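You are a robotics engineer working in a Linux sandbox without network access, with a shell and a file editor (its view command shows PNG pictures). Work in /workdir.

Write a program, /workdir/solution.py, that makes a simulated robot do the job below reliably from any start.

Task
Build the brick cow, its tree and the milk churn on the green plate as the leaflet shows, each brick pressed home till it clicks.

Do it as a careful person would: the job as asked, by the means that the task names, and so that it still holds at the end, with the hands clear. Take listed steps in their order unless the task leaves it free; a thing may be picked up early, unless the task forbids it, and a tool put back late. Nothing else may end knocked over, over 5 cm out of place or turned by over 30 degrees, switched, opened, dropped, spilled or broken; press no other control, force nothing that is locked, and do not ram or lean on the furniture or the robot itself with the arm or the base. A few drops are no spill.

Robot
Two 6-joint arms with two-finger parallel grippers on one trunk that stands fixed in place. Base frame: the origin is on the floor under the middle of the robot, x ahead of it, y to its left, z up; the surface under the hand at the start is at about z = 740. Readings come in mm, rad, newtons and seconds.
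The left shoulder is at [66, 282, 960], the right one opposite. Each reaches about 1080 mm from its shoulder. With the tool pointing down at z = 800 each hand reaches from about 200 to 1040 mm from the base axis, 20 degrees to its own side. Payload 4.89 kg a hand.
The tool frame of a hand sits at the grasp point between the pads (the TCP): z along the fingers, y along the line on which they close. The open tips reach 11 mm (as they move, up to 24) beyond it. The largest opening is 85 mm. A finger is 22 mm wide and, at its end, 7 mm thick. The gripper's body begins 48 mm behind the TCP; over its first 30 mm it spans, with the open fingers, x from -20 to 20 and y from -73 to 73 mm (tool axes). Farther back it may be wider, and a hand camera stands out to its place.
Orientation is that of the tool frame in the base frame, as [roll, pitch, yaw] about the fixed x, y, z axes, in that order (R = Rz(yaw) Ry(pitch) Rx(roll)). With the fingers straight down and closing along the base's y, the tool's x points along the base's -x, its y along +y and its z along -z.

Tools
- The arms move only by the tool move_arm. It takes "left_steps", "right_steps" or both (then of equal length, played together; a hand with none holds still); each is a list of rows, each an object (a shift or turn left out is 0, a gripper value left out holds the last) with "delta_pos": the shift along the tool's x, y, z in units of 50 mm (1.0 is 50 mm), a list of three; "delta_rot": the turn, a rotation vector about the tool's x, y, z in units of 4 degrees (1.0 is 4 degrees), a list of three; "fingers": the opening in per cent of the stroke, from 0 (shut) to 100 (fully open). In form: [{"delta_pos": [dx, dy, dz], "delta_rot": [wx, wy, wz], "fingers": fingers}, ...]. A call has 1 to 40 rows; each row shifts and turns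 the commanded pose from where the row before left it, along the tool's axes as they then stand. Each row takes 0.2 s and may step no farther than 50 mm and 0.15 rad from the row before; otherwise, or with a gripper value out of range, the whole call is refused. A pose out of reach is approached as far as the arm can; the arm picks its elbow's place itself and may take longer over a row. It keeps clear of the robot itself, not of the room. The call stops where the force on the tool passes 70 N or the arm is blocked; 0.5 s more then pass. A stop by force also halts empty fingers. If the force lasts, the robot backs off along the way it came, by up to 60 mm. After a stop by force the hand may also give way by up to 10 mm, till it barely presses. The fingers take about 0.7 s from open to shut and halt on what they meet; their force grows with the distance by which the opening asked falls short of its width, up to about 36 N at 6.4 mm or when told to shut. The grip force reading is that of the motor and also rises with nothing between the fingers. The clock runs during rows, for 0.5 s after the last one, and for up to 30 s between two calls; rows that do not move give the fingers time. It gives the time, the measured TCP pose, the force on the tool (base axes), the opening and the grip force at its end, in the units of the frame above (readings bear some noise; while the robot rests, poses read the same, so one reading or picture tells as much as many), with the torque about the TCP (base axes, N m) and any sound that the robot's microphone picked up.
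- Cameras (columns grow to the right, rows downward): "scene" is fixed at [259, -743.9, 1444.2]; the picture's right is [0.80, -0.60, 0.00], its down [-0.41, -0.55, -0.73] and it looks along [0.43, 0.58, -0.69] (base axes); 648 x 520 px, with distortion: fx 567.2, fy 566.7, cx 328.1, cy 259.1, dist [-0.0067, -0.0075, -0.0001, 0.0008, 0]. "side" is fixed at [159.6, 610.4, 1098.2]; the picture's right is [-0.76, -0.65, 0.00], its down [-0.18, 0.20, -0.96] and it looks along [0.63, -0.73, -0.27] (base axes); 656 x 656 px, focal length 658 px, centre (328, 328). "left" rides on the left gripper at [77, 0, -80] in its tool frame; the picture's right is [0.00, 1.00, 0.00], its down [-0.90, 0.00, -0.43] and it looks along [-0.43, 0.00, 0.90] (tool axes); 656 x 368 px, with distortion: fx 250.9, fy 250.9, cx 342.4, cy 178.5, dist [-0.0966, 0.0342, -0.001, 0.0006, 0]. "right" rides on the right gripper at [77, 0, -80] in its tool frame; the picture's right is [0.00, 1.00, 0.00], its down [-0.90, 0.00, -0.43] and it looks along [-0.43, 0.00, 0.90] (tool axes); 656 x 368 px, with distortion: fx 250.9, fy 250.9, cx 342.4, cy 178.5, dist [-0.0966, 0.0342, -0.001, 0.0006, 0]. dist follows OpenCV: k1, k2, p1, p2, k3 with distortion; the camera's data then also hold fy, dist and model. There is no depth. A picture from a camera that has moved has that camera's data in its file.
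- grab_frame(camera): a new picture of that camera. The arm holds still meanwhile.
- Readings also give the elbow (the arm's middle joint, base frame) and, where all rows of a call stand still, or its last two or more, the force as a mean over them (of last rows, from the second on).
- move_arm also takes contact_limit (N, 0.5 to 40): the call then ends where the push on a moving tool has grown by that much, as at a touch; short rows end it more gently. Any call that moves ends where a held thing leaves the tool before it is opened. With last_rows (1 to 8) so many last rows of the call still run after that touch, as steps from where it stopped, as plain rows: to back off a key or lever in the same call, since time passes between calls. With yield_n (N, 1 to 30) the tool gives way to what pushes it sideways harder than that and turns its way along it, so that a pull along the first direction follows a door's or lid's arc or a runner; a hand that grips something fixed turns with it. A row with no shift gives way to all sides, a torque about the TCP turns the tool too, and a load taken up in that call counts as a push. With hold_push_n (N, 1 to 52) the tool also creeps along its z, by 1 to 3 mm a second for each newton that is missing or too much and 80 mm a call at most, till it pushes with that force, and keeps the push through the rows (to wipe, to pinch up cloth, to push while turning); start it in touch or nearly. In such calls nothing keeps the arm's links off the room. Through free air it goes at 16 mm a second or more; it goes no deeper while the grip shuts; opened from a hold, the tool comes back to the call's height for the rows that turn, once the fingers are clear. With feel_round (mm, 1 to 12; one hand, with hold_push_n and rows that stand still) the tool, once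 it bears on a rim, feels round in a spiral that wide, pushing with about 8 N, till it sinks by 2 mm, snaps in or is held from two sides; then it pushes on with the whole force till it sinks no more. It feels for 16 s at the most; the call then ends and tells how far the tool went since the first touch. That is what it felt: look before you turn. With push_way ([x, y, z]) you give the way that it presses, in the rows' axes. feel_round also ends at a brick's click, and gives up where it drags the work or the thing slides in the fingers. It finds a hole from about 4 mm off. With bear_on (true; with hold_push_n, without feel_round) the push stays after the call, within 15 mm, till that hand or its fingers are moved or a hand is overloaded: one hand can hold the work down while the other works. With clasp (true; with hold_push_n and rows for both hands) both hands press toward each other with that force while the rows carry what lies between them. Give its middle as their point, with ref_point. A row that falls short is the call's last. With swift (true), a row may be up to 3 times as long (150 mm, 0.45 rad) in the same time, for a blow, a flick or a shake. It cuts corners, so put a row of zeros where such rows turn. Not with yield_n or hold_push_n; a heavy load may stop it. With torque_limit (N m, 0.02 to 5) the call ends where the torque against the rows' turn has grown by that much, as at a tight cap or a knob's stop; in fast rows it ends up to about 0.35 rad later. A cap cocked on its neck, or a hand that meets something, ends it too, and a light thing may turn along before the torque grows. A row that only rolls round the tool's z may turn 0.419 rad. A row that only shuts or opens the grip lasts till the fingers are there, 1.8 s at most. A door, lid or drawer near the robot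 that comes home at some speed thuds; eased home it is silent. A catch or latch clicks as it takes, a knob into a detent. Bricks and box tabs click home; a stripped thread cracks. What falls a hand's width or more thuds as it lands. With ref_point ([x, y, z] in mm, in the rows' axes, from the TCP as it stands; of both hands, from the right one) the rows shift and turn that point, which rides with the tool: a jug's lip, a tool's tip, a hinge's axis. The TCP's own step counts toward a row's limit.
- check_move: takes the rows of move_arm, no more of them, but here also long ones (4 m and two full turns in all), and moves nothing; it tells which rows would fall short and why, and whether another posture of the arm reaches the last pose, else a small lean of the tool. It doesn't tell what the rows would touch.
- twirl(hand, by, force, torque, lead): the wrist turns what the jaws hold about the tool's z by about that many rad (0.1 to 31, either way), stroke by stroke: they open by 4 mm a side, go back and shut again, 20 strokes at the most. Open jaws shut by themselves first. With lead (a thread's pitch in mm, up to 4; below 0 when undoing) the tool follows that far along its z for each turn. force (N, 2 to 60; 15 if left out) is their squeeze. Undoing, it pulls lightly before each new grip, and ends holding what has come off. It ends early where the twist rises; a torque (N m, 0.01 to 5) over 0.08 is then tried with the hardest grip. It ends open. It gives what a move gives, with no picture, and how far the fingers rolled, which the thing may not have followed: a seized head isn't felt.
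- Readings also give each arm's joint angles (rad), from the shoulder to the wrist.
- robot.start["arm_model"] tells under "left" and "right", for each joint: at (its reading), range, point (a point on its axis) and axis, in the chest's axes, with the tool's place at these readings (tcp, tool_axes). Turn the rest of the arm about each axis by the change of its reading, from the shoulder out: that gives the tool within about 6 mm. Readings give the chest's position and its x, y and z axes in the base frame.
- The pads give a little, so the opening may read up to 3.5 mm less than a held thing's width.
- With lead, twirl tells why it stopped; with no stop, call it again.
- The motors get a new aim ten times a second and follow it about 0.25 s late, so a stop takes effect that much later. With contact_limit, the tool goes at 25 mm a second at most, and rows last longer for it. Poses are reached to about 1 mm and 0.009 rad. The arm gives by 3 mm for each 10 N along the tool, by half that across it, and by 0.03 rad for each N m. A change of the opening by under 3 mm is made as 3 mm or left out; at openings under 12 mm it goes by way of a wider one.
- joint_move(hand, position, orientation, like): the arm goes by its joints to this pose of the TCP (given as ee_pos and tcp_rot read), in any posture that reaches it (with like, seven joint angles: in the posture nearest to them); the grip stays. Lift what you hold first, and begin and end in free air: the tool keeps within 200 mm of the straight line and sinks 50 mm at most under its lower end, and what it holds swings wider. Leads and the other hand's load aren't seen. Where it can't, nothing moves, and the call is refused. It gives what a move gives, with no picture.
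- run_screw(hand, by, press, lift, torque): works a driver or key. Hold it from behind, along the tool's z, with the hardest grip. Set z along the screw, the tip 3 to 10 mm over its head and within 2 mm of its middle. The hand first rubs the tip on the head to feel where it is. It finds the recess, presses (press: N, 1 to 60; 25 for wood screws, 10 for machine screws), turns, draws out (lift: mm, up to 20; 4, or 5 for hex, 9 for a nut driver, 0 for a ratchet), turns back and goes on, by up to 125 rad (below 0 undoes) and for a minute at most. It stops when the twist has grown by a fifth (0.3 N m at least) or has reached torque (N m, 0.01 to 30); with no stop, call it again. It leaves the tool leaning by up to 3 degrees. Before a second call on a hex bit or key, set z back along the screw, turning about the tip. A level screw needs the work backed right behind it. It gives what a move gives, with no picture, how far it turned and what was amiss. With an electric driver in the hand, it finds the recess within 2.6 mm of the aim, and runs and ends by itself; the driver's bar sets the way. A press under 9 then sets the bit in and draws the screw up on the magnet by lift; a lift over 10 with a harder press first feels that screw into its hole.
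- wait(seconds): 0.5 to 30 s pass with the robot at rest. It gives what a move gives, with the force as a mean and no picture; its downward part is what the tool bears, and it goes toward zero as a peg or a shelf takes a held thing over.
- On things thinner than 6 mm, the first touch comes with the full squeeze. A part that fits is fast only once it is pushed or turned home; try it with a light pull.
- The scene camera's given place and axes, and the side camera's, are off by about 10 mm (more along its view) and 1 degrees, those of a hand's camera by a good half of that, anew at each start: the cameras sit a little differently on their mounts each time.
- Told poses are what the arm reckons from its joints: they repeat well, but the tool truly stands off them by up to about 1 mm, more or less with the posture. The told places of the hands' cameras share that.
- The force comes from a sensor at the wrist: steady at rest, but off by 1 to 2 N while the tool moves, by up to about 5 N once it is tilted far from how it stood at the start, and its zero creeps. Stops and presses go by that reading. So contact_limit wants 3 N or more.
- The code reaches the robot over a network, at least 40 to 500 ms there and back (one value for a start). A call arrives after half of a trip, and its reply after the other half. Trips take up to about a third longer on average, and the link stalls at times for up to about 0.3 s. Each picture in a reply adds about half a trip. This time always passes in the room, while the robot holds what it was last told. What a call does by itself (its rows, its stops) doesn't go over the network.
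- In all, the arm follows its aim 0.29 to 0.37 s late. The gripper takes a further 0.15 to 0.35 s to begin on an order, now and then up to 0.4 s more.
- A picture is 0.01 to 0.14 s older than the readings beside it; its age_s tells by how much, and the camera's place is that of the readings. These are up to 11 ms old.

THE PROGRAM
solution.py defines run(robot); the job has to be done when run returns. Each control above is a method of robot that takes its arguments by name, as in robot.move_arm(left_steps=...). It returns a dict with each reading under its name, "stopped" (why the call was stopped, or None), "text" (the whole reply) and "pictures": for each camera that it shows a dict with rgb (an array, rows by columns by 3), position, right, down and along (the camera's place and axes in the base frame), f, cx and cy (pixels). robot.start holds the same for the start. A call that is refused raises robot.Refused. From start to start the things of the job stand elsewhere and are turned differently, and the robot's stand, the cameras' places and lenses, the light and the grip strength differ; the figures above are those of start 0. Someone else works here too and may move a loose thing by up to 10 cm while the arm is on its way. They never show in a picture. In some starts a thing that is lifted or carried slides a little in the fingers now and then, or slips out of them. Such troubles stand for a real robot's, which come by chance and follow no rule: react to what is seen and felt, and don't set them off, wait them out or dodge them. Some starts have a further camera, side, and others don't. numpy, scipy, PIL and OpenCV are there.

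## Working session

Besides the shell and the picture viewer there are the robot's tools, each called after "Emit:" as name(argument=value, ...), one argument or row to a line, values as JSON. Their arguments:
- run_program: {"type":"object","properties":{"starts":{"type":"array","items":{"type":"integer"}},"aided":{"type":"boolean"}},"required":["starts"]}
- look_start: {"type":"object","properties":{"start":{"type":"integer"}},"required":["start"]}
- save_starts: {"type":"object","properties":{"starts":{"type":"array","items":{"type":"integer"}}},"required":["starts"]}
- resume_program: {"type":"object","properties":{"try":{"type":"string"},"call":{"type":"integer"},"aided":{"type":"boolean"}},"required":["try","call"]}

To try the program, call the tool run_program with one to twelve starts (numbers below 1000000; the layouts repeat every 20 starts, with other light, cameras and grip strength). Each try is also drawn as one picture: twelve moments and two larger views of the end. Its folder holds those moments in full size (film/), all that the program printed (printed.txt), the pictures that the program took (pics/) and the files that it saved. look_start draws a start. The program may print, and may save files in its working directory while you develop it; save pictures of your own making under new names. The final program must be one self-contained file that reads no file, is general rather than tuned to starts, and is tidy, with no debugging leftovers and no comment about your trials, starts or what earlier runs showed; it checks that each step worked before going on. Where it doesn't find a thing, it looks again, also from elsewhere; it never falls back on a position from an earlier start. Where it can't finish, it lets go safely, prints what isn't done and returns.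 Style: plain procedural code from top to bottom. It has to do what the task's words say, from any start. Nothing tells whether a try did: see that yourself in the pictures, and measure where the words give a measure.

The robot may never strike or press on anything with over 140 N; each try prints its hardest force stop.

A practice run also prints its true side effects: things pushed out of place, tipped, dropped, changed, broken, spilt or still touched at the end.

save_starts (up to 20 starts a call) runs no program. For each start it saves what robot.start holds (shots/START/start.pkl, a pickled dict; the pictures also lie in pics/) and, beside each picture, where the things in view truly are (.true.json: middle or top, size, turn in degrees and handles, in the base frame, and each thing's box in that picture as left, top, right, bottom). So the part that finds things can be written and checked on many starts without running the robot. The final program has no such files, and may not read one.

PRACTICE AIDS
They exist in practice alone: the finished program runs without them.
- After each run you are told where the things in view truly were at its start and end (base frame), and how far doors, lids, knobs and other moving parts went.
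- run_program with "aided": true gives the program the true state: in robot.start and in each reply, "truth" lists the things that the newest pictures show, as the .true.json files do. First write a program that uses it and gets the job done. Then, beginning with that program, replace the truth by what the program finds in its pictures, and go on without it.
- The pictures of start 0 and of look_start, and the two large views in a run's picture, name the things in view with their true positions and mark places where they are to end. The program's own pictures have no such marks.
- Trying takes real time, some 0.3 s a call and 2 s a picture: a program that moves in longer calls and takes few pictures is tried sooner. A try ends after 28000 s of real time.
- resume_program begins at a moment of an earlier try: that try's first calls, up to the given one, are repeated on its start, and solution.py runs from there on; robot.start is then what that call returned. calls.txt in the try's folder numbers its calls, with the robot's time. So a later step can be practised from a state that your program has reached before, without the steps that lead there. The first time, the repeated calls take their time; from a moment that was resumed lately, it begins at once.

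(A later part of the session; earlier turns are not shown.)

```bash
cd /workdir && cat src/3_see.py src/4_survey.py
```

```text
# ---------------------------------------------------------------- pictures

# Log colour against the bare table: red over green, blue over green and brightness, each with its spread.
TINTS = {
    'table': ((0.02, -0.02, -0.15), (0.07, 0.085, 0.45)),
    'pale': ((-0.09, 0.29, -0.15), (0.07, 0.08, 0.45)),
    'black': ((-0.02, 0.20, -1.90), (0.10, 0.14, 0.35)),
    'brown': ((0.43, -0.30, -1.30), (0.12, 0.17, 0.35)),
    'red': ((1.45, 0.07, -1.20), (0.30, 0.20, 0.40)),
    'pink': ((0.35, 0.42, -0.10), (0.14, 0.12, 0.35)),
    'yellow': ((0.32, -1.25, -0.80), (0.13, 0.35, 0.40)),
    'lime': ((-0.33, -1.25, -0.70), (0.10, 0.35, 0.40)),
    'green': ((-1.30, -0.58, -1.20), (0.28, 0.20, 0.45)),
}


def tint_of(rgb):
    logs = np.log(cv2.GaussianBlur(rgb, (0, 0), 1.0) + 12)
    return np.dstack([logs[..., 0] - logs[..., 1], logs[..., 2] - logs[..., 1], logs.mean(-1)])


def look(hand):
    """Takes a picture and keeps with it the pose of the tool and the colour class of each pixel."""
    picture = state['robot'].grab_frame(camera=hand)['pictures'][hand]
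    axes = np.array([picture['right'], picture['down'], picture['along']]).T
    rgb = picture['rgb'].astype(np.float32)
    tint = tint_of(rgb)
    wood = tint[(abs(tint[..., 0] - 0.17) < 0.17) & (abs(tint[..., 1] + 0.42) < 0.25) & (tint[..., 2] > 4)]
    if len(wood) > 3000:
        state['wood'][hand] = np.median(wood[wood[:, 2] >= np.median(wood[:, 2])], axis=0)
    tint -= state['wood'][hand]
    misfit = [(((tint - np.float32(mean)) / np.float32(spread)) ** 2).sum(-1) + 2 * np.log(np.prod(spread))
              for mean, spread in TINTS.values()]
    view = {'hand': hand, 'opening': reading(hand, 'gripper_width'),
            'tool': frame(reading(hand, 'ee_pos'), Rotation.from_matrix(axes @ CAMERA_MOUNT[:3, :3].T)),
            'image': cv2.GaussianBlur(16 * np.sqrt(rgb + 4), (0, 0), 0.6), 'colour': np.uint8(np.argmin(misfit, axis=0)),
            'focal': np.array([picture['f'], picture.get('fy', picture['f'])]),
            'centre': np.array([picture['cx'], picture['cy']]), 'dist': np.array(picture.get('dist', np.zeros(5)))}
    return masked(view)


def camera_of(view):
    return view['tool'] @ state['mount'][view['hand']]


def pixels(view, points):
    """Where points of the camera's own frame fall in the picture."""
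    depth = np.maximum(points[..., 2], 1e-3)
    x, y = np.clip(points[..., 0] / depth, -2, 2), np.clip(points[..., 1] / depth, -2, 2)
    k1, k2, p1, p2, k3 = view['dist']
    r = x * x + y * y
    radial = 1 + r * (k1 + r * (k2 + r * k3))
    bent = [x * radial + 2 * p1 * x * y + p2 * (r + 2 * x * x), y * radial + p1 * (r + 2 * y * y) + 2 * p2 * x * y]
    return np.stack(bent, -1) * view['focal'] + view['centre']


def sample(image, uv):
    uv = uv.astype(np.float32)
    return cv2.remap(image, uv[..., 0], uv[..., 1], cv2.INTER_LINEAR)


def masked(view, parts=()):
    """The view, with all that the gripper and these parts cover marked as unseen."""
    mask = np.ones(view['colour'].shape, np.uint8)
    boxes = [carry(view['tool'], box_corners(*box)) for box in gripper_boxes(view['opening'])[:7]]
    for corners in boxes + [part_corners(*part) for part in parts]:
        points = carry(inv(camera_of(view)), (corners[:, None] + corners[None]).reshape(-1, 3) / 2)
        if points[:, 2].min() > 0:
            cv2.fillConvexPoly(mask, cv2.convexHull(pixels(view, points).round().astype(np.int32)), 0)
    return {**view, 'seen': cv2.erode(mask, np.ones((5, 5), np.uint8), borderValue=0).astype(np.float32)}


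def painted(view, colour):
    return (view['colour'] == list(TINTS).index(colour)).astype(np.float32)


def from_above(views, xs, ys, z, layers):
    """Resamples each view on a level grid; gives the mean of layers(view, uv), the nearest views counting most."""
    grid = np.stack(np.meshgrid(xs, ys, [z], indexing='ij'), -1)[:, :, 0]
    total, weights = 0.0, np.zeros(grid.shape[:2], np.float32)
    for view in views:
        camera = camera_of(view)
        steep = (camera[2, 3] - z) / np.linalg.norm(grid - camera[:3, 3], axis=-1)
        if steep.max() > 0.6:
            uv = pixels(view, carry(inv(camera), grid))
            weight = (sample(view['seen'], uv) > 0.99) * np.maximum(steep - 0.55, 0) ** 2
            if weight.any():
                total = total + layers(view, uv) * weight[..., None]
                weights += weight
    return (total / np.maximum(weights, 1e-9)[..., None]).astype(np.float32), weights


# ---------------------------------------------------------------- finding parts

def stud_layer(view, uv):
    """How much each spot looks like a bright ring round a dark hole, from -1 to 1."""
    grey = sample(view['image'], uv).mean(-1)
    radius = np.hypot(*np.mgrid[-4:5, -4:5])
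    disc = (radius < 4.3) / np.float32((radius < 4.3).sum())
    ring = np.tanh(radius - HOLE_RADIUS)
    ring -= (ring * disc).sum()
    ring /= np.sqrt((ring ** 2 * disc).sum())
    variance = cv2.filter2D(grey ** 2, -1, disc) - cv2.filter2D(grey, -1, disc) ** 2
    return (cv2.filter2D(grey, -1, ring * disc) / np.sqrt(np.maximum(variance, 0) + 6))[..., None]


def top_layers(view, uv, colour):
    """The edges' direction as cosine and sine of its double, and 1 or -1 for having the colour or not."""
    image = sample(view['image'], uv)
    gx, gy = np.gradient(image, axis=(0, 1))
    strength = (gx * gx + gy * gy).sum(-1) + 60
    return np.dstack([(gx * gx - gy * gy).sum(-1) / strength, 2 * (gx * gy).sum(-1) / strength,
                      2 * sample(painted(view, colour), uv) - 1])


def scan(views, kind, places, z, yaws=None):
    """Tries an upright part at each place and yaw. Gives the best one's merit, its share of full evidence and its pose."""
    colour, _, _, _, height = KINDS[kind]
    reach = np.linalg.norm(half_size(kind))
    if yaws is None:
        yaws = np.arange(0, symmetry(kind), 2.5 / reach)
    low = np.floor(places.min(0) - reach - 12)
    xs, ys = (np.arange(a, b + reach + 12) for a, b in zip(low, places.max(0)))
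    holes = from_above(views, xs, ys, z + height + STUD_HEIGHT, lambda view, uv: stud_layer(view, uv) - 0.25)[0]
    tops = from_above(views, xs, ys, z + height, lambda view, uv: top_layers(view, uv, colour))[0]
    if tops.shape[-1] < 3:
        return 0.0, 0.0, flat(*places[0], z)
    holes, (cosine, sine, dye) = holes.ravel(), tops.reshape(-1, 3).T.copy()
    studs, (rim, normals) = studs_of(kind), top_outline(kind)
    face = (studs_of(kind, True)[:, None] + 6 * circle(4)).reshape(-1, 2)
    face = face[outside(kind, face) < -1]
    index = np.round(places - low).astype(int) @ [len(ys), 1]
    best = (-np.inf, None)
    for yaw in yaws:
        turn = flat(0, 0, 0, yaw)[:2, :2].T
        at_studs, at_rim, at_face = (index[:, None] + np.round(points @ turn).astype(int) @ [len(ys), 1]
                                     for points in (studs, rim, face))
        double = 2 * (np.arctan2(normals[:, 1], normals[:, 0]) + yaw)
        score = 2 * holes[at_studs].sum(1) + 0.12 * dye[at_face].sum(1)
        score += 0.08 * (cosine[at_rim] @ np.cos(double) + sine[at_rim] @ np.sin(double) - 0.35 * len(rim))
        if score.max() > best[0]:
            best = (score.max(), flat(*places[score.argmax()], z, yaw))
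    share = max(best[0], 0) / (1.5 * len(studs) + 0.12 * len(face) + 0.052 * len(rim))
    return best[0] * share, share, best[1]


def square_round(xy, span):
    steps = np.arange(-span, span + 1)
    return np.round(xy[:2]) + np.stack(np.meshgrid(steps, steps), -1).reshape(-1, 2)


def edge_model(kind, pose=np.eye(4)):
    """A part's stud holes and top outline as rows of point, outward normal and 1 for a hole."""
    studs, height = studs_of(kind), KINDS[kind][4]
    ring = circle(8 if kind == PLATE else 16)
    rows = [(*(stud + HOLE_RADIUS * n), height + STUD_HEIGHT, *n, 0, 1) for stud in studs for n in ring]
    rows = np.array(rows + [(*point, height, *n, 0, 0) for point, n in zip(*top_outline(kind))])
    return np.c_[carry(pose, rows[:, :3]), rows[:, 3:6] @ pose[:3, :3].T, rows[:, 6]]


def in_sight(model, eye, parts):
    """Which points of an edge model no body or stud of the parts hides from the eye."""
    free = np.ones(len(model), bool)
    for kind, pose in parts:
        points, height = carry(inv(pose), model[:, :3]), KINDS[kind][4]
        rays = carry(inv(pose), eye) - points
        rays /= np.maximum(rays[:, 2:], 1e-3)
        for level in np.linspace(0, height, 6):
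            rise = level - points[:, 2:]
            free &= (rise[:, 0] < 0.5) | (outside(kind, points + rise * rays) > 2)
        for level in height + STUD_HEIGHT * np.array([0.01, 0.5, 1]):
            rise = level - points[:, 2:]
            gaps = np.linalg.norm((points + rise * rays)[:, None, :2] - studs_of(kind), axis=-1).min(1)
            free &= (rise[:, 0] < 0.01) | (gaps > STUD_RADIUS + 1)
    return free


def find_edges(view, model, pose, reach):
    """Seeks each model point's edge along its normal. Gives the spots, the normals in the picture and the strengths."""
    points, normals, hole = model[:, :3], model[:, 3:6], model[:, 6:] > 0
    uv = pixels(view, carry(pose, points))
    along = pixels(view, carry(pose, points + 0.1 * np.cross([0, 0, 1], normals))) - uv
    across = np.c_[-along[:, 1], along[:, 0]] / np.maximum(np.linalg.norm(along, axis=1, keepdims=True), 1e-9)
    steps = np.arange(-reach - 1, reach + 1.01, 0.5)
    profile = sample(view['image'], uv[:, None] + steps[:, None] * across[:, None])
    slope, steps = profile[:, 2:] - profile[:, :-2], steps[2:-2]
    slope = np.where(hole, slope.sum(-1) / np.sqrt(3), np.linalg.norm(slope, axis=-1))
    before, here, after = slope[:, :-2], slope[:, 1:-1], slope[:, 2:]
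    peaks = ((here >= before) & (here > after)) * here
    best = (np.arange(len(uv)), np.argmax(peaks * np.exp(-0.5 * (steps / reach) ** 2), axis=1))
    offset = steps[best[1]] + 0.25 * (before - after)[best] / np.minimum((before - 2 * here + after)[best], -1e-6)
    seen = sample(view['seen'], uv[None])[0] > 0.99
    return uv + offset[:, None] * across, across, np.where(peaks[best] > 2, peaks[best], 0) * seen, seen


def fit(view, parts, pivot, slack, reaches=(3, 2, 1.5, 1.5), within=np.inf):
    """Moves the parts as one till their edges lie on the picture's, by about the slack of each of the pivot's six axes.

    Gives that move about the pivot, and the share of the visible points that found their edge.
    Two further unknowns take up how much the blur widens holes and outlines."""
    parts = [(kind, inv(pivot) @ pose) for kind, pose in parts]
    start = inv(camera_of(view)) @ pivot
    model = np.vstack([edge_model(*part) for part in parts])
    model = model[np.linalg.norm(model[:, :3], axis=1) < within]
    model = model[in_sight(model, inv(start)[:3, 3], parts)]
    unknowns, widening = np.zeros(8), np.array([model[:, 6], 1 - model[:, 6]])
    if len(model) < 8:
        return unknowns[:6], 0.0
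    hold = np.diag(0.5 / np.maximum([*slack, 0.3, 0.3], 1e-7) ** 2)
    for reach in reaches:
        spots, across, strength, seen = find_edges(view, model, start @ nudge(unknowns), reach)
        for _ in range(3):
            miss, *moved = [((pixels(view, carry(start @ nudge(unknowns + step), model[:, :3])) - spots) * across).sum(1)
                            for step in 1e-4 * np.eye(7, 8, -1)]
            slopes = np.vstack([(np.array(moved) - miss) / 1e-4, widening])
            miss += unknowns[6:] @ widening
            weighted = slopes * np.minimum(strength / 12, 1) / (1 + (4 * miss / reach) ** 2)
            unknowns -= np.linalg.solve(weighted @ slopes.T + hold, weighted @ miss + hold @ unknowns)
    return unknowns[:6], ((strength > 0) & (abs(miss) < 0.8)).sum() / max(seen.sum(), 20)


def colour_layers(view, uv):
    return np.dstack([sample(painted(view, colour), uv) for colour in TINTS])


def colour_map(views):
    """The colour that most views give to each cell of the table's grid; -1 where none sees it."""
    shares, weights = from_above(views, GRID_X, GRID_Y, state['table'] + 12, colour_layers)
    return np.where(weights > 0, shares.argmax(-1), -1)


def patches(mask, least):
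    """The cells of each connected patch of the grid that covers at least so many square mm, the largest first."""
    count, labels, stats, _ = cv2.connectedComponentsWithStats(np.uint8(mask))
    found = [np.nonzero(labels == k) for k in range(1, count) if 4 * stats[k, 4] >= least]
    return sorted((np.c_[GRID_X[i], GRID_Y[j]] for i, j in found), key=len, reverse=True)


def cell_of(xy):
    return np.searchsorted(GRID_X[:-1], xy[..., 0]), np.searchsorted(GRID_Y[:-1], xy[..., 1])


def plate_in(colours):
    """The rough pose of a green patch of the plate's size, or None."""
    for cells in patches(colours == list(TINTS).index('green'), 12000):
        middle, sides, angle = cv2.minAreaRect(np.float32(cells))
        if abs(np.sort(sides)[::-1] - 2 * half_size(PLATE)).max() < 25:
            return flat(*middle, state['table'], np.radians(angle + 90 * (sides[1] > sides[0])))
    return None


def rim_agrees(view, plate):
    """Whether the plate's green ends where this pose says; the studs alone look the same one stud farther on."""
    points, normals = top_outline(PLATE)
    wrong = 0
    for colour, by in (('table', -9), ('green', 9)):
        uv = pixels(view, carry(inv(camera_of(view)) @ plate, np.c_[points + by * normals, np.full(len(points), 5)]))[None]
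        wrong += ((sample(painted(view, colour), uv) > 0.5) & (sample(view['seen'], uv) > 0.99)).sum()
    trace('rim', wrong)  # DEV
    return wrong < 15


def leaflet_foot(colours):
    """For each y of the grid, the x at which the leaflet or the wall begins."""
    solid = np.uint8((colours > 0) & (colours != list(TINTS).index('brown')))
    cv2.fillConvexPoly(solid, cv2.convexHull(np.int32(cell_of(part_corners(PLATE, state['plate']))[::-1]).T.copy()), 0)
    solid = cv2.morphologyEx(solid, cv2.MORPH_CLOSE, np.ones((3, 3)))
    cv2.drawContours(solid, cv2.findContours(solid, cv2.RETR_EXTERNAL, cv2.CHAIN_APPROX_SIMPLE)[0], -1, 1, -1)
    foot = np.full(len(GRID_Y), 2 * GRID_X[-1])
    for cells in patches(cv2.morphologyEx(solid, cv2.MORPH_OPEN, np.ones((25, 25)), borderValue=0), 10000):
        if np.ptp(cells[:, 1]) > 280 and cells[:, 0].mean() > state['plate'][0, 3]:
            np.minimum.at(foot, cell_of(cells)[1], cells[:, 0])
    return cv2.erode(foot[None], np.ones((1, 21)))[0]


def middles(kind, cells):
    """The spots, 1 mm apart, that lie deep enough in a patch to be the middle of such a part."""
    low = cells.min(0) - 6
    mask = np.zeros(np.int32(cells.max(0) - low + 7), np.uint8)
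    mask[tuple(np.int32(cells - low).T)] = 1
    mask = cv2.morphologyEx(cv2.dilate(mask, np.ones((3, 3))), cv2.MORPH_CLOSE, np.ones((7, 7)))
    return low + np.argwhere(cv2.distanceTransform(mask, cv2.DIST_L2, 3) > 0.6 * half_size(kind).min())


def readings_of(views, colour, cells):
    """Splits a patch into parts. For each, gives the merit and pose of every kind that it could be."""
    found = []
    while len(cells) > 30:
        tries = {kind: scan(views, kind, places, state['table']) for kind in KINDS if KINDS[kind][0] == colour
                 for places in [middles(kind, cells)] if len(places)}
        tries = {kind: (merit, pose) for kind, (merit, share, pose) in tries.items() if share > 0.3}
        if not tries:
            break
        best = max(tries, key=lambda kind: tries[kind][0])
        merit, to_part = tries[best][0], inv(tries[best][1])
        found.append({kind: one for kind, one in tries.items()
                      if one[0] > 0.7 * merit and outside(best, (to_part @ one[1])[:2, 3]) < 0})
        cells = cells[outside(best, carry(to_part, np.c_[cells, np.full(len(cells), state['table'])])) > 6]
    return found


def has_room(kind, pose):
    """Whether a part that stands like this is clear of the plate and the other parts, so that it can't be leaning on them."""
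    points = carry(pose, np.c_[top_outline(kind)[0], top_outline(kind)[0][:, 0] * 0])
    return all(outside(other, carry(inv(place), points)).min() > 3 for other, place in obstacles() if place[2, 3] < state['table'] + 3)


def take_stock(views):
    """Renews the list of parts that stand upright on the table in the area that the views show well."""
    views = [masked(view, built_parts()) for view in views]
    colours = colour_map(views)
    shown = cv2.erode(cv2.morphologyEx(np.uint8(colours >= 0), cv2.MORPH_CLOSE, np.ones((61, 61))), np.ones((35, 35))) > 0
    state['loose'] = [part for part in state['loose'] if not shown[cell_of(part['pose'][:2, 3])]]
    found = []
    for index, colour in list(enumerate(TINTS))[1:-1]:
        mask = np.uint8((colours == index) & (GRID_X[:, None] < state['foot']))
        for cells in patches(cv2.morphologyEx(mask, cv2.MORPH_OPEN, np.ones((4, 4))), 120):
            if len(cells) < 2500 and shown[cell_of(cells.mean(0))]:
                found += readings_of(views, colour, cells)
    wanted = missing()
    merits = np.array([[one.get(kind, (0,))[0] for kind in wanted] for one in found]).reshape(len(found), len(wanted))
    for row, column in zip(*linear_sum_assignment(merits, maximize=True)):
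        if merits[row, column] > 0 and has_room(wanted[column], found[row][wanted[column]][1]):
            state['loose'].append({'kind': wanted[column], 'pose': found[row][wanted[column]][1]})
    trace('stock', len(found), len(state['loose']), 'of', 20 - len(state['built']), missing())  # DEV

# ---------------------------------------------------------------- looking round

def survey_height():
    return max([state['table'] + 190] + [pose[2, 3] + 80 for _, pose in built_parts()])


def survey(shift=0):
    """Pictures of the whole table in front of the robot, each hand taking its own side."""
    views = []
    columns = [('right', -100), ('right', -350), ('right', -600), ('left', 150), ('left', 400)]
    for number, (hand, y) in enumerate(columns):
        rows = [(470, 0), (590, 0), (710, 0), (830, 0), (830, 0.4)]
        for x, tilt in rows[::-1] if number % 2 else rows:
            if travel(hand, drawn_in(hand, stance(x - abs(shift), y + 2 * shift, survey_height(), 0, tilt))):
                views.append(look(hand))
    return views


def hand_for(xy):
    """The hand that looks at a spot: the one at work, if it gets there easily."""
    hand = state['busy']
    if hand is None or SIDE[hand] * xy[1] < -150 or arm_span(hand, stance(*xy, 800))[0] > 840:
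        return 'left' if xy[1] > 0 else 'right'
    return hand


def views_round(xy):
    """Pictures of the table round a spot."""
    hand, views = hand_for(xy), []
    for dx, dy in ((-70, -80), (40, -80), (150, -80), (150, 80), (40, 80), (-70, 80)):
        pose = drawn_in(hand, stance(np.clip(xy[0] + dx, 430, 880), xy[1] + dy, survey_height(), 0, 0.3 * (xy[0] + dx > 880)))
        if clearance(pose, hand_skin(85), []) > 10 and travel(hand, pose, 85):
            views.append(look(hand))
    return views


def views_of(hand, point, sides):
    """Pictures of a point from these sides, each given as the tool's turn from the arm's line, its tilt and the distance."""
    azimuth, views = arm_span(hand, stance(*point[:2], 850))[1], []
    for yaw, tilt, distance in sides:
        pose = stance(0, 0, 0, azimuth + yaw, tilt)
        pose[:3, 3] = point - carry(pose @ CAMERA_MOUNT, np.array([0, -0.2, 1]) * distance)
        poses = (drawn_in(hand, raised(pose, up)) for up in range(0, 200, 10))
        pose = next((pose for pose in poses if clearance(pose, hand_skin(85), obstacles()) > 25 and wrist_clear(hand, pose)), None)
        if pose is not None and arm_span(hand, pose)[0] > 200 and travel(hand, pose):
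            views.append(look(hand))
    return views


def find_plate():
    """Finds the plate again after it has been moved. Gives the views that show it, or None."""
    for shift in (None, 0):
        views = views_round(state['plate'][:2, 3]) if shift is None else survey(shift)
        rough = plate_in(colour_map(views))
        if rough is not None:
            yaw = heading(state['plate']) + wrap(2 * (heading(rough) - heading(state['plate']))) / 2
            state['plate'] = scan(views, PLATE, square_round(rough[:2, 3], 20), state['table'], yaw + np.radians(np.arange(-4, 4.1)))[2]
            trace('!plate found', deg6(state['plate']))  # DEV
            return views
    return None


def calibrate(hand):
    """Finds how the hand's camera sits from pictures of the plate's studs. Gives the plate's pose, or None."""
    plate = state['plate']
    views = views_of(hand, plate[:3, 3], [(0, 0, 207), (1.1, 0, 177), (1.1, 0.4, 197), (0, 0.4, 177),
                                          (0, -0.3, 197), (-1.1, 0, 177), (-1.1, 0.4, 197)])
    if len(views) < 5:
        return None
    places, yaws = square_round(plate[:2, 3], 18), heading(plate) + np.radians([-3, -1.5, 0, 1.5, 3])
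    sightings = [max((scan([view], PLATE, places, plate[2, 3] + dz, yaws) for dz in range(-15, 16, 5)),
                     key=lambda found: found[0])[2] for view in views]
    for _ in range(2):
        seen = [inv(camera_of(view)) @ pose @ nudge(fit(view, [(PLATE, pose)], pose, (10, 10, 10, 0.1, 0.1, 0.1), (4, 3, 2, 2, 1.5, 1.5))[0])
                for view, pose in zip(views, sightings)]

        def misses(both):
            return np.concatenate([six_of(inv(plate @ nudge(both[6:])) @ view['tool'] @ CAMERA_MOUNT @ nudge(both) @ pose)
                                   * (1, 1, 0.5, 60, 60, 150) for view, pose in zip(views, seen)])

        best = least_squares(misses, np.zeros(12), loss='soft_l1', f_scale=0.3, x_scale=(1, 1, 1, 0.01, 0.01, 0.01) * 2)
        state['mount'][hand], plate = CAMERA_MOUNT @ nudge(best.x), plate @ nudge(best.x[6:])
        views, sightings = [masked(view) for view in views], [plate] * len(views)
    trace('calibrated', hand, deg6(nudge(best.x)), 'plate', deg6(plate), 'worst', abs(best.fun).reshape(-1, 6).max(1))  # DEV
    if (abs(best.fun).reshape(-1, 6).max(1) > 0.9).sum() < 2:
        return plate
    state['mount'][hand] = CAMERA_MOUNT
    return None


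def mark_areas(colours):
    """Notes where parts may be put, which is among the others, and where fallen ones are sought: on all the bare table."""
    corners = np.vstack([part_corners(*thing) for thing in obstacles()])
    among = cv2.fillConvexPoly(np.zeros(colours.shape, np.uint8), cv2.convexHull(np.int32(cell_of(corners)[::-1]).T.copy()), 1)
    state['work area'] = 2 * cv2.distanceTransform(among, cv2.DIST_L2, 5)
    bare = np.uint8(colours == 0) | cv2.dilate(among, np.ones((31, 31)))
    state['search area'] = cv2.erode(bare, np.ones((25, 25))) * (GRID_X[:, None] < state['foot'] - 8)


def get_ready():
    """Surveys the table, calibrates both cameras and lists the loose parts. Gives the survey's views, or None."""
    state['busy'] = 'left'
    for shift in (0, 50, -50):
        state['plate'] = None
        views = survey(shift)
        colours = colour_map(views)
        state['plate'] = plate_in(colours)
        if state['plate'] is None:
            continue
        state['foot'] = leaflet_foot(colours)
        plates = [calibrate(hand) for hand in ('left', 'right')]
        if all(plate is not None for plate in plates):
            state['plate'], state['table'] = plates[1], np.mean([plate[2, 3] for plate in plates])
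            colours = colour_map([masked(view) for view in views])
            state['foot'] = leaflet_foot(colours)
            take_stock(views)
            mark_areas(colours)
            return views
    return None
```

```bash
cd /workdir && cat src/5_plan.py src/7_fallen.py; cat dev/faults.py; cat dev/tr.sh; cat build.sh
```

```text
# ---------------------------------------------------------------- planning

def seat_of(step):
    """A leaflet step's pose in the plate's frame."""
    _, u, v, level, quarters = step
    return flat((u - 6) * PITCH, (v - 4) * PITCH, THIN + level * BRICK, quarters * np.pi / 2)


def studs_under(kind, seat, built):
    """The studs that a part sits on, in its own frame."""
    below = [(PLATE, np.eye(4))] + built
    studs = np.vstack([carry(inv(seat) @ pose, np.c_[studs_of(other), np.full(len(studs_of(other)), KINDS[other][4])])
                       for other, pose in below])
    return studs[(abs(studs[:, 2]) < 1) & (outside(kind, studs) < 0)]


def grasps(kind):
    """The ways to hold a part: a cost, the tool's pose in the part's frame, the frame of the pinch and the width."""
    shape, height, half = KINDS[kind][1], KINDS[kind][4], half_size(kind)
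    count = {'box': 4, 'slope': 2, 'round': 24 if half[0] > 10 else 12}[shape]
    ways = []
    for yaw in np.arange(count) * 2 * np.pi / count:
        length, width = 2 * (half if abs(np.cos(yaw)) > 0.5 else half[::-1])
        offsets = [offset for offset in (0, 8, -8, 24, -24) if offset == 0 or abs(offset) < length / 2 - 14]
        for tilt in np.radians([0, 15, -15, 30, -30]) if width < 70 else []:
            for offset in offsets:
                pinch = flat(0, 0, 0, yaw) @ flat(offset, 0, height / 2)
                lowest = (6.5 if height == BRICK else 1.2) - height / 2
                tip = fingertip(width)
                pose = pinch @ stance((6 - tip) * np.sin(tilt), 0, lowest + tip * np.cos(tilt) + 11 * abs(np.sin(tilt)), 0, tilt)
                cost = (tilt / 0.26) ** 2 * (1.5 if height == BRICK else 6) + 1.5 * (width > length)
                ways.append({'cost': cost, 'pose': pose, 'pinch': pinch, 'width': width})
    return ways


def strain(hand, pose):
    """What a working pose costs the arm; infinite if it, or the pose just above it, is out of reach."""
    if not (reachable(hand, pose) and reachable(hand, raised(pose, 35))):
        return np.inf
    span, azimuth = arm_span(hand, pose)
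    return 0.1 * wrap(heading(pose) - azimuth) ** 2 + max(span - 760, 0) / 60


def crowding(pose, width, things):
    """What the lack of room costs a grasp; infinite if the fingers don't fit."""
    room = min(clearance(pose, hand_skin(width + more), things) for more in (0, 7))
    return np.inf if room < 2 else 0.3 * max(7 - room, 0)


def cheapest(options):
    """The best of (cost, plan, poses with the things round them), looking at the room only where it matters."""
    best = None
    for cost, plan, stops in sorted((one for one in options if one[0] < np.inf), key=lambda one: one[0]):
        if best is not None and cost >= best['cost']:
            break
        for pose, things in stops:
            cost += crowding(pose, plan['grasp']['width'], things) if cost < np.inf else 0
        if cost < (np.inf if best is None else best['cost']):
            best = {**plan, 'cost': cost}
    return best


def ways_to_seat(kind, seat, plate, built):
    """Each hand, grasp and turn of the part that can reach the seat, with its cost and the tool's pose there."""
    middle = studs_under(kind, seat, built).mean(0)
    turn = np.pi / 6 if half_size(kind)[0] < 10 else symmetry(kind)
    ways = []
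    for grasp in grasps(kind):
        for spin in (flat(0, 0, 0, yaw) for yaw in np.arange(0, 6.28, turn)):
            off_middle = np.hypot(*((spin @ grasp['pinch'])[:2, 3] - middle[:2]))
            pose = plate @ seat @ spin @ grasp['pose']
            for hand in SIDE if off_middle < 10 else []:
                cost = grasp['cost'] + 0.4 * off_middle + strain(hand, pose)
                if cost < np.inf:
                    ways.append((cost, {'hand': hand, 'grasp': grasp, 'seat': seat @ spin}, pose))
    return ways


def direct_plan(parts, ways):
    """The best way for one hand to take one of the parts straight to its seat, or None."""
    options = []
    for part in parts:
        things = obstacles(part)
        for cost, plan, pose in ways:
            pick = part['pose'] @ plan['grasp']['pose']
            cost += strain(plan['hand'], pick) + 0.3 * (plan['hand'] != state['busy'])
            options.append((cost, {**plan, 'part': part}, [(pick, things), (pose, things)]))
    return cheapest(options)


def free_spots(part, near):
    """Spots on the table with room for the part and the fingers, the nearest to the given place first."""
    radius = np.linalg.norm(half_size(part['kind']))
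    spots = np.stack(np.meshgrid(GRID_X[::10], GRID_Y[::10], [state['table']]), -1).reshape(-1, 3)
    spots = spots[state['work area'][cell_of(spots)] > radius]
    room = state['foot'][cell_of(spots)[1]] - spots[:, 0] - 40
    for kind, pose in obstacles(part):
        room = np.minimum(room, outside(kind, carry(inv(pose), spots)) - (25 if kind == PLATE else 0))
    order = np.argsort(np.linalg.norm(spots[:, :2] - near, axis=1) + 12 * np.maximum(radius + 35 - room, 0))
    return spots[order][room[order] > radius + 5]


def moving_plan(part, pose):
    """The best way for one hand to move a loose part to a pose on the table, or None."""
    things, options = obstacles(part), []
    for grasp in grasps(part['kind']):
        stops = [(where @ grasp['pose'], things) for where in (part['pose'], pose)]
        for hand in SIDE:
            cost = 0.5 * grasp['cost'] + 0.1 * np.hypot(*grasp['pinch'][:2, 3]) + sum(strain(hand, stop) for stop, _ in stops)
            options.append((cost, {'hand': hand, 'grasp': grasp, 'part': part, 'spot': pose}, stops))
    return cheapest(options)


def relay_plan(parts, ways):
    """The best way to put one of the parts where a hand can take it to its seat well, or None."""
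    best = None
    for part in parts:
        start = part['pose']
        for spot in free_spots(part, (0.75 * state['plate'][0, 3] + 100, 0))[:36:3]:
            for yaw in heading(start) + np.array([0, 0.7, -0.7, 1.6, -1.6]):
                first = moving_plan(part, flat(*spot, yaw))
                if first is not None and (best is None or first['cost'] + ways[0][0] < best['cost'] - 0.3):
                    part['pose'] = first['spot']
                    second = direct_plan([part], ways)
                    part['pose'] = start
                    if second is not None and (best is None or first['cost'] + second['cost'] < best['cost']):
                        best = {**first, 'cost': first['cost'] + second['cost']}
            if best is not None and best['cost'] < ways[0][0] + 2:
                return best
    return best


def clearing_plan(part):
    """The best way to take a close neighbour of the part out of the fingers' way, or None."""
    others = [other for other in state['loose'] if other is not part]
    gaps = [outside(part['kind'], carry(inv(part['pose']), part_corners(other['kind'], other['pose']))).min() for other in others]
    for gap, other in sorted(zip(gaps, others), key=lambda pair: pair[0]):
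        for spot in free_spots(other, other['pose'][:2, 3])[:12] if gap < 30 else []:
            plan = moving_plan(other, flat(*spot, heading(other['pose'])))
            if plan is not None:
                return plan
    return None


def plan_step(kind, seat):
    parts = [part for part in state['loose'] if part['kind'] == kind]
    parts = [part for part in parts if part['pose'][2, 3] > state['table'] + 3] or parts
    things = [(PLATE, state['plate'])] + built_parts()
    ways = ways_to_seat(kind, seat, state['plate'], state['built'])
    ways = sorted(((cost, plan, pose) for cost, plan, pose in ways if clearance(pose, hand_skin(plan['grasp']['width']), things) > 2),
                  key=lambda way: way[0])
    if not (ways and parts):
        return None
    direct = direct_plan(parts, ways)
    if direct is not None and direct['cost'] < ways[0][0] + 4:
        return direct
    relay = relay_plan(parts, ways)
    if direct is None:
        return relay or clearing_plan(parts[0])
    return relay if relay is not None and relay['cost'] + 2.5 < direct['cost'] else direct


def pressing_plan(top):
    """The best hand and pose for resting the shut fingertips on the studs at this pose, or None."""
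    things, options = obstacles(), []
    for tilt in (0, 0.2, -0.2, 0.4, -0.4):
        for yaw in heading(top) + np.arange(4) * np.pi / 2:
            pose = stance(*top[:3, 3], yaw, tilt) @ flat(0, 0, -fingertip(0))
            pose = raised(pose, 11 * abs(np.sin(tilt)))
            for hand in SIDE:
                cost = strain(hand, pose) + 40 * tilt ** 2 + 0.5 * (hand != state['busy'])
                cost += 0.1 * abs(wrap(yaw - heading(state['aim'][hand])))
                options.append((cost, {'hand': hand, 'pose': pose, 'grasp': {'width': 0}}, [(raised(pose, 3), things)]))
    return cheapest(options)


def building_cost(plate):
    """How awkward the seats are for the arms with the plate counted this way round."""
    built, total = [], 0
    for step in LEAFLET:
        things = [(kind, plate @ seat) for kind, seat in built]
        best = cheapest((cost, plan, [(pose, things)]) for cost, plan, pose in ways_to_seat(step[0], seat_of(step), plate, built))
        total += 1000 if best is None else best['cost']
        built.append((step[0], seat_of(step)))
    return total



# ---------------------------------------------------------------- parts that have fallen

def rays_of(view):
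    """For each pixel, its line of sight in the camera's frame, one unit deep."""
    if view['hand'] not in state['rays']:
        lens = np.array([[view['focal'][0], 0, view['centre'][0]], [0, view['focal'][1], view['centre'][1]], [0, 0, 1]])
        spots = np.float32(np.dstack(np.indices(view['colour'].shape)[::-1]))
        rays = cv2.undistortPoints(spots.reshape(-1, 1, 2), lens, view['dist']).reshape(spots.shape)
        state['rays'][view['hand']] = np.dstack([rays, np.ones(rays.shape[:2])])
    return state['rays'][view['hand']]


def votes_for(view, kind):
    """For each pixel: 1 where the part's colour shows and nothing known accounts for it, -1 where the part isn't, else 0."""
    colour, known = KINDS[kind][0], [thing for thing in obstacles() if thing[0] != PLATE]
    camera = camera_of(view)
    rays = rays_of(view) @ camera[:3, :3].T
    ends = camera[:3, 3] + rays * (state['table'] - camera[2, 3]) / np.minimum(rays[..., 2:], -0.01)
    before_leaflet = ends[..., 0] < cv2.erode(state['foot'][None], np.ones((1, 101)))[0, cell_of(ends)[1]]
    shows = painted(view, colour) * masked(view, [thing for thing in known if KINDS[thing[0]][0] == colour])['seen']
    shows = cv2.morphologyEx(shows * (before_leaflet | (colour != 'pale')), cv2.MORPH_OPEN, np.ones((3, 3)))
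    return shows - (painted(view, 'table') + painted(view, 'green')) * masked(view, known)['seen']


def best_voted(views, kind, *boxes):
    """The votes of the point in these boxes that most views agree to lie in the part, and that point."""
    pictures, best = [votes_for(view, kind) for view in views], []
    for low, high in boxes:
        low = np.maximum(low, (GRID_X[0], GRID_Y[0], state['table'] + 4))
        grid = np.stack(np.meshgrid(*(np.arange(a, b, 4.0) for a, b in zip(low, high)), indexing='ij'), -1)
        rows = grid.reshape(len(grid), -1, 3)
        votes = sum(sample(picture, pixels(view, carry(inv(camera_of(view)), rows))) for view, picture in zip(views, pictures))
        votes = votes * state['search area'][cell_of(rows)]
        votes = gaussian_filter(votes.reshape(grid.shape[:3]), (1.5, 1.5, 1), mode='nearest') - 0.004 * (grid[..., 2] - state['table'])
        best.append((votes.max(), grid.reshape(-1, 3)[votes.argmax()]))
    return max(best, key=lambda one: one[0])


def extents(view, kind, middle):
    """How far the part's patch in a picture reaches in each of 24 directions, and whether it surely ends there."""
    votes, local = votes_for(view, kind), carry(inv(camera_of(view)), middle)
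    _, labels = cv2.connectedComponents(cv2.morphologyEx(np.uint8(votes > 0), cv2.MORPH_CLOSE, np.ones((5, 5))))
    near = sample(labels.astype(np.float32), pixels(view, local + box_skin((-6, -6, 0), (6, 6, 0), 2))[None].round()).astype(int)
    if not near.any():
        return None
    patch = labels == np.bincount(near[near > 0]).argmax()
    rays = rays_of(view)[patch, :2] @ circle(24).T
    unsure = cv2.dilate(cv2.morphologyEx(np.uint8((votes == 0) & ~patch), cv2.MORPH_OPEN, np.ones((4, 4))), np.ones((9, 9)))
    return rays.max(0), unsure[patch][rays.argmax(0)] == 0


def holes_seen(views, kind, pose):
    """Above 0 if holes show where this pose has them, below 0 if they don't, and 0 if no view faces them.

    The underside of a part with a single stud counts as one wide hole."""
    studs, total = studs_of(kind), 0
    faces = [(flat(0, 0, KINDS[kind][4] + STUD_HEIGHT), 1)] + [(stance(0, 0, 0), 1.8)] * (len(studs) == 1)
    for face, size in faces:
        steps, turned = size * np.arange(-50, 51), [{**view, 'tool': inv(pose @ face) @ view['tool']} for view in views]
        holes = from_above(turned, steps, steps, 0, lambda view, uv: stud_layer(view, uv) - 0.45)[0]
        shifts = np.int32(square_round(np.array([50, 50]), 3 if size == 1 else 1))
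        yaws = np.arange(0, 1.6, 0.1) if KINDS[kind][1] == 'round' else (-0.04, 0, 0.04)
        total += max(holes[tuple((shifts[:, None] + np.int32(np.round(studs @ flat(0, 0, 0, yaw)[:2, :2]))).T)].mean(0).max()
                     for yaw in yaws)
    return total


def lying_pose(views, kind, middle):
    """Fits the part's outline to the views, starting from each face that it could lie on. Gives the pose and its misfit."""
    found = [(view, *one) for view in views for one in [extents(view, kind, middle)] if one is not None]
    if len(found) < 3:
        return None, np.inf
    cameras = np.array([inv(camera_of(view)) for view, _, _ in found])
    reaches, sure = (np.array([one[i] for one in found]) for i in (1, 2))
    sure = sure * (0.4 if KINDS[kind][0] == 'pale' else 1.0)
    centre, ways = flat(0, 0, -KINDS[kind][4] / 2), circle(24).T
    points = np.c_[carry(centre, hull_points(kind)), np.ones(len(hull_points(kind)))]
    tops = [place[2, 3] + KINDS[other][4] for other, place in obstacles() if outside(other, carry(inv(place), middle)) < 0]
    floor = max([state['table']] + [top + STUD_HEIGHT for top in tops if top < middle[2]])

    def misses(six, start):
        local = points @ (cameras @ start @ nudge(six)).transpose(0, 2, 1)
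        miss = (((local[..., :2] / local[..., 2:3]) @ ways).max(1) - reaches) * local[..., 2].mean(1, keepdims=True)
        miss = np.sign(miss) * np.sqrt(np.log1p((miss / 1.5) ** 2) * np.where(miss > 0, sure, 1) / len(found))
        pose = start @ nudge(six)
        return np.r_[miss.ravel(), (pose - start)[2] * (2, 2, 2, 0.08)]

    faces = [(0, 0), (90, 0), (0, -90), (180, 0)] + [(-90, 0), (0, 135)] * (KINDS[kind][1] == 'slope')
    fits = []
    for face in faces:
        for yaw in range(0, round(np.degrees(symmetry(kind))) if face in ((0, 0), (180, 0)) else 360, 45):
            start = frame(middle, Rotation.from_euler('xyz', (*face, yaw), degrees=True))
            start[2, 3] += floor - (points @ start[2]).min()
            best = least_squares(misses, np.zeros(6), args=(start,), x_scale=(1, 1, 1, 0.05, 0.05, 0.05), max_nfev=25, ftol=1e-3)
            fits.append((2 * best.cost, start @ nudge(best.x) @ centre))
    least = min(misfit for misfit, _ in fits)
    fits = [(misfit - 12 * holes_seen(views, kind, pose), misfit, pose) for misfit, pose in fits if misfit < least + 6]
    state['fits'] = fits  # DEV
    _, misfit, pose = min(fits, key=lambda one: one[0])
    return pose, misfit


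def find_fallen(views, kind, hint):
    """Finds a part that may lie any way up, on the table or on other things, and looks at it from all round. Else None.

    Where the views don't show it clearly, it is sought at the hint."""
    plate = state['plate'][:3, 3]
    votes, middle = best_voted(views, kind, ((0, GRID_Y[0], 0), (GRID_X[-1], GRID_Y[-1], plate[2] + 40)),
                               (plate - 130, (*plate[:2] + 130, survey_height() - 50)))
    trace('!voted', kind, middle, votes)  # DEV
    middle = middle if votes > 1 else hint
    if middle is None:
        return None
    sides = [(0, 0, 160)] + [(yaw, 0.6, 160) for yaw in (2.3, 1.15, 0, -1.15, -2.3)]
    close = views_of(hand_for(middle[:2]), middle, sides)
    views = close + sorted(views, key=lambda view: np.linalg.norm(camera_of(view)[:3, 3] - middle))[:6]
    votes, middle = best_voted(views, kind, (middle - 40, middle + 40))
    pose, misfit = lying_pose(views, kind, middle)
    trace('!lying', kind, middle, votes, 'misfit', misfit, *([] if pose is None else ['centre', carry(pose, np.array([0, 0, KINDS[kind][4] / 2 + 2.25])), 'up', pose[:3, 2], 'x', pose[:3, 0]]))  # DEV
    if votes < 1 or misfit > 50:
        return None
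    if pose[2, 2] > 0.99 and pose[2, 3] < state['table'] + 3 and has_room(kind, pose):
        pose = scan(close, kind, square_round(pose[:2, 3], 4), state['table'])[2]
    return {'kind': kind, 'pose': pose}


def turns_to_go(kind, down):
    """How many more times a part has to be turned over once it has settled, and the angle through which it settles."""
    half = np.r_[half_size(kind), KINDS[kind][4] / 2]
    axis = np.argmax(abs(down) / half)
    if axis == 2:
        turns = 0 if down[2] < 0 else 2
    elif KINDS[kind][1] == 'slope':
        turns = 1 if axis == 0 and down[0] < 0 else 2
    else:
        turns = 1 if half[1 - axis] < 35 else 2
    return turns, np.arccos(min(abs(down[axis]), 1))


def pinches_of(part):
    """The ways to close the fingers on a lying part, square to its faces or not: a cost, the pinch's frame and the width."""
    kind, pose = part['kind'], part['pose']
    hull, is_round = hull_points(kind), KINDS[kind][1] == 'round'
    level = flat(0, 0, 0, np.arctan2(pose[2, 1], pose[2, 0]) * is_round)
    turns = [(0, level @ nudge(np.r_[0, 0, 0, axis] * np.pi / 2)) for axis in ((0, 0, 0), (0, 0, 1), (1, 0, 0))]
    askew = 0 if is_round and abs(pose[2, 2]) > 0.95 else 25
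    turns += [(askew, inv(pose) @ flat(*pose[:3, 3], yaw)) for yaw in np.arange(8) * np.pi / 8]
    pinches = []
    for cost, turn in turns:
        points = carry(inv(turn), hull)
        middle, sizes = (points.min(0) + points.max(0)) / 2, np.ptp(points, axis=0)
        pinches += [(cost + 0.05 * abs(offset), turn @ flat(*middle + (offset, 0, 0)), sizes[1])
                    for offset in (0, 16, -16, 32, -32) if offset == 0 or abs(offset) < sizes[0] / 2 - 10]
    return pinches


def righting_ways(part):
    """The grasps of a lying part, each with a cost, a tilt for letting it go and the width; the best first."""
    tilts, ways = np.radians(np.arange(-45, 46, 15)), []
    for (cost, pinch, width), side, tilt in product(pinches_of(part), (0, np.pi), tilts):
        up = (part['pose'] @ pinch)[2, :3]
        grasp = pinch @ nudge([0, 0, 0, 0, np.arctan2(up[0], up[2]), 0]) @ stance(0, 0, 0, side, tilt)
        if width < 70 and abs(up[1]) < 0.65 and (part['pose'] @ grasp)[2, 2] < -0.66:
            for release in tilts:
                turns, settling = turns_to_go(part['kind'], -(stance(0, 0, 0, 0, release) @ inv(grasp))[2, :3])
                more = 30 * turns + 25 * settling + 3 * tilt ** 2 + 3 * release ** 2 + 10 * up[1] ** 2 + 0.04 * width
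                ways += [(cost + more, grasp, release, width)] if settling < 0.9 else []
    return sorted(ways, key=lambda way: way[0])


def righting_plan(part):
    """The best way to take a lying part and put it on a free spot of the table, upright or nearer to it; or None."""
    things, hull = obstacles(), hull_points(part['kind'])
    spots = free_spots(part, part['pose'][:2, 3])[:90:6]
    for _, grasp, release, width in righting_ways(part):
        for back in range(0, 13, 2):
            pose = grasp @ flat(0, 0, 8 - fingertip(width) - back)
            pick, place = part['pose'] @ pose, stance(0, 0, 0, 0, release)
            place = raised(place, -carry(place @ inv(pose), hull)[:, 2].min())
            hands = [hand for hand in sorted(SIDE, key=lambda hand: strain(hand, pick)) if strain(hand, pick) < np.inf]
            if not hands or carry(inv(pose), hull)[:, 2].min() < -42 or carry(place, hand_skin(width))[:, 2].min() < 2:
                continue
            if max(crowding(pick @ flat(0, 0, -away), width + 4, things) for away in (0, 15, 30)) == np.inf:
                continue
            for hand, spot, turn in product(hands, spots, (0, 0.8, -0.8, 1.6, -1.6, 2.4, -2.4)):
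                there = flat(*spot, heading(pick) + turn) @ place
                if strain(hand, there) < 1.5 and crowding(there, width + 4, things) < 1.5:
                    return {'hand': hand, 'pose': pose, 'width': width, 'spot': there @ inv(pose)}
            break
    return None


def stand_up(part):
    """Takes a lying part to a free spot, turning it towards upright. Gives the point where its middle should then be."""
    plan, middle = righting_plan(part), np.array([0, 0, KINDS[part['kind']][4] / 2])
    if plan is None:
        trace('!no righting plan')  # DEV
        return carry(part['pose'], middle)
    hand, width, pose = plan['hand'], plan['width'], part['pose'] @ plan['pose']
    trace('!righting', hand, 'width', width, 'approach', pose[:3, 2], 'release', (plan['spot'] @ plan['pose'])[:3, 2], 'up', plan['spot'][:3, 2], 'at', plan['spot'][:3, 3])  # DEV
    opening = next((width + more for more in (22, 16) if crowding(pose, width + more - 7, obstacles()) < np.inf), width + 11)
    near = drawn_in(hand, pose @ flat(0, 0, -32))
    above = drawn_in(hand, raised(near, 50))
    if travel(hand, above, opening) and move(hand, near):
        move(hand, pose, step=5, contact_limit=4)
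        trace('reached', deg6(inv(pose) @ tool(hand)))  # DEV
        if np.linalg.norm((tool(hand) - pose)[:3, 3]) < 5 and set_fingers(hand, 0) > 5:
            trace('pinched', reading(hand, 'gripper_width'))  # DEV
            state['held'] = {'hand': hand, 'kind': part['kind'], 'width': reading(hand, 'gripper_width'),
                             'grip': inv(plan['pose']), 'from': part['pose']}
            move(hand, near, step=10)
            put_away(plan['spot'])
        else:
            set_fingers(hand, opening)
            move(hand, near, step=10)
    move(hand, drawn_in(hand, raised(state['aim'][hand], 50)))
    return carry(min(part['pose'], plan['spot'], key=lambda place: np.hypot(*(place - tool(hand))[:2, 3])), middle)


def account_for_all(views):
    """Finds each part that the last stocktaking left missing, in its views or in further ones, and stands it up."""
    shifts, hints = [50, 0], {}
    for _ in range(10):
        part = next(filter(None, (find_fallen(views, kind, hints.pop(kind, None)) for kind in dict.fromkeys(missing()))), None)
        if part is None and not (missing() and shifts):
            return
        if part is None:
            views = survey(shifts.pop())
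        elif part['pose'][2, 3] == state['table']:
            state['loose'].append(part)
            continue
        else:
            hints[part['kind']] = stand_up(part)
            if outside(PLATE, (inv(state['plate']) @ part['pose'])[:2, 3]) < 50:
                find_plate()
            views = views_round(hints[part['kind']][:2])
        take_stock(views)


def search(xy, doubted=None):
    """Takes stock round a spot and accounts for all parts. One that still seems to stand where it was doubted gets a closer look."""
    trace('!search', xy)  # DEV
    views = views_round(xy)
    take_stock(views)
    if doubted is not None:
        state['loose'] = [part for part in state['loose'] if np.hypot(*(part['pose'] - doubted['pose'])[:2, 3]) > 8]
    account_for_all(views)

# ---------------------------------------------------------------- dev: fault injection
_add, _press, _line_up = add_part, press, line_up
RNG = np.random.default_rng(0)
FAULT = {}
def drag_plate():
    kind, pose = built_parts()[-1]
    for _ in range(200):
        D = flat(*RNG.uniform(-60, 60, 2), 0, RNG.uniform(-0.2, 0.2))
        new = state['plate'] @ D
        if np.hypot(*D[:2, 3]) < 12: continue
        ok = all(outside(PLATE, carry(inv(state['plate'] @ flat(*t * D[:2, 3], 0, t * heading(D))), part_corners(p['kind'], p['pose']))).min() > 6 for p in state['loose'] for t in (0.5, 1))
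        if ok and part_corners(PLATE, new)[:, 0].max() < state['foot'].min() - 15 and part_corners(PLATE, new)[:, 0].min() > 440: break
    else:
        trace('!FAULT no room to drag'); return
    hand = state['busy']; g = grasps(kind)
    g = min(g, key=lambda w: w['cost'] + strain(hand, pose @ w['pose']) + crowding(pose @ w['pose'], w['width'], [t for t in obstacles() if abs(t[1] - pose).max() > 1e-6]))
    at = pose @ g['pose']
    set_fingers(hand, g['width'] + 10); travel(hand, raised(at, 35)); move(hand, raised(at, 2), step=8); set_fingers(hand, 0)
    to = new @ inv(state['plate']) @ raised(at, 2)
    move(hand, to, step=4); set_fingers(hand, g['width'] + 10); move(hand, raised(to, 40))
    trace('!FAULT dragged plate to', deg6(new))
def crowd(kind):
    part = next(p for p in state['loose'] if p['kind'] == kind)
    for other in [p for p in state['loose'] if p['kind'] in ('lime 2x2', 'red 2x3', 'brown 2x4')]:
        for s in (1, -1):
            spot = part['pose'] @ flat(0, s * (16 + 5 + half_size(other['kind'])[0]), 0, np.pi / 2)
            if not all(outside(k, carry(inv(p), part_corners(other['kind'], spot))).min() > 4 for k, p in obstacles(other)): continue
            plan = moving_plan(other, spot)
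            if plan is not None and pick(plan):
                put_away(spot); trace('!FAULT crowded', kind, other['kind']); return
    trace('!FAULT no crowding')
def add_part(step):
    global RNG
    n = len(state['built'])
    if n == 0:
        RNG = np.random.default_rng(int(state['plate'][0, 3] * 100))
        FAULT.update(drag=RNG.choice([1, 5, 6, 11]), miss=set(RNG.choice(20, 3)))
    if n == FAULT['drag']: drag_plate()
    if n == 4: crowd(step[0])
    return _add(step)
def line_up(pose, away, studs):
    n = len(state['built'])
    if n in FAULT['miss'] and not away.any():
        FAULT['miss'].discard(n); a = RNG.uniform(0, 6.3); r = RNG.uniform(1, 2.5)
        pose = pose @ flat(r * np.cos(a), r * np.sin(a), 0); trace('!FAULT aim off', r)
    return _line_up(pose, away, studs)
def press(hand, force, lean=(0, 0)):
    if np.any(lean) and not FAULT.get('leaned'):
        FAULT['leaned'] = True; lean = -0.7 * lean; trace('!FAULT wrong lean')
    return _press(hand, force, lean)
#!/bin/bash
awk -F'|' -v a=$2 -v b=$3 '$1+0>=a && $1+0<=b && NF>1' /workdir/runs/$1/trace.txt | sed 's/the force on the tool changed.*/touch/; s/(the readings.*//; s/; the commanded.*//' | cut -c1-150
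#!/bin/bash
cd /workdir
if [ "$1" = final ]; then cat src/[1-9]_*.py | grep -v '# DEV$' > solution.py
else (cat src/[1-9]_*.py dev/trace.py dev/rec.py; [ -n "$2" ] && cat "$2") > solution.py; fi
python3 -m py_compile solution.py && wc -l solution.py
```

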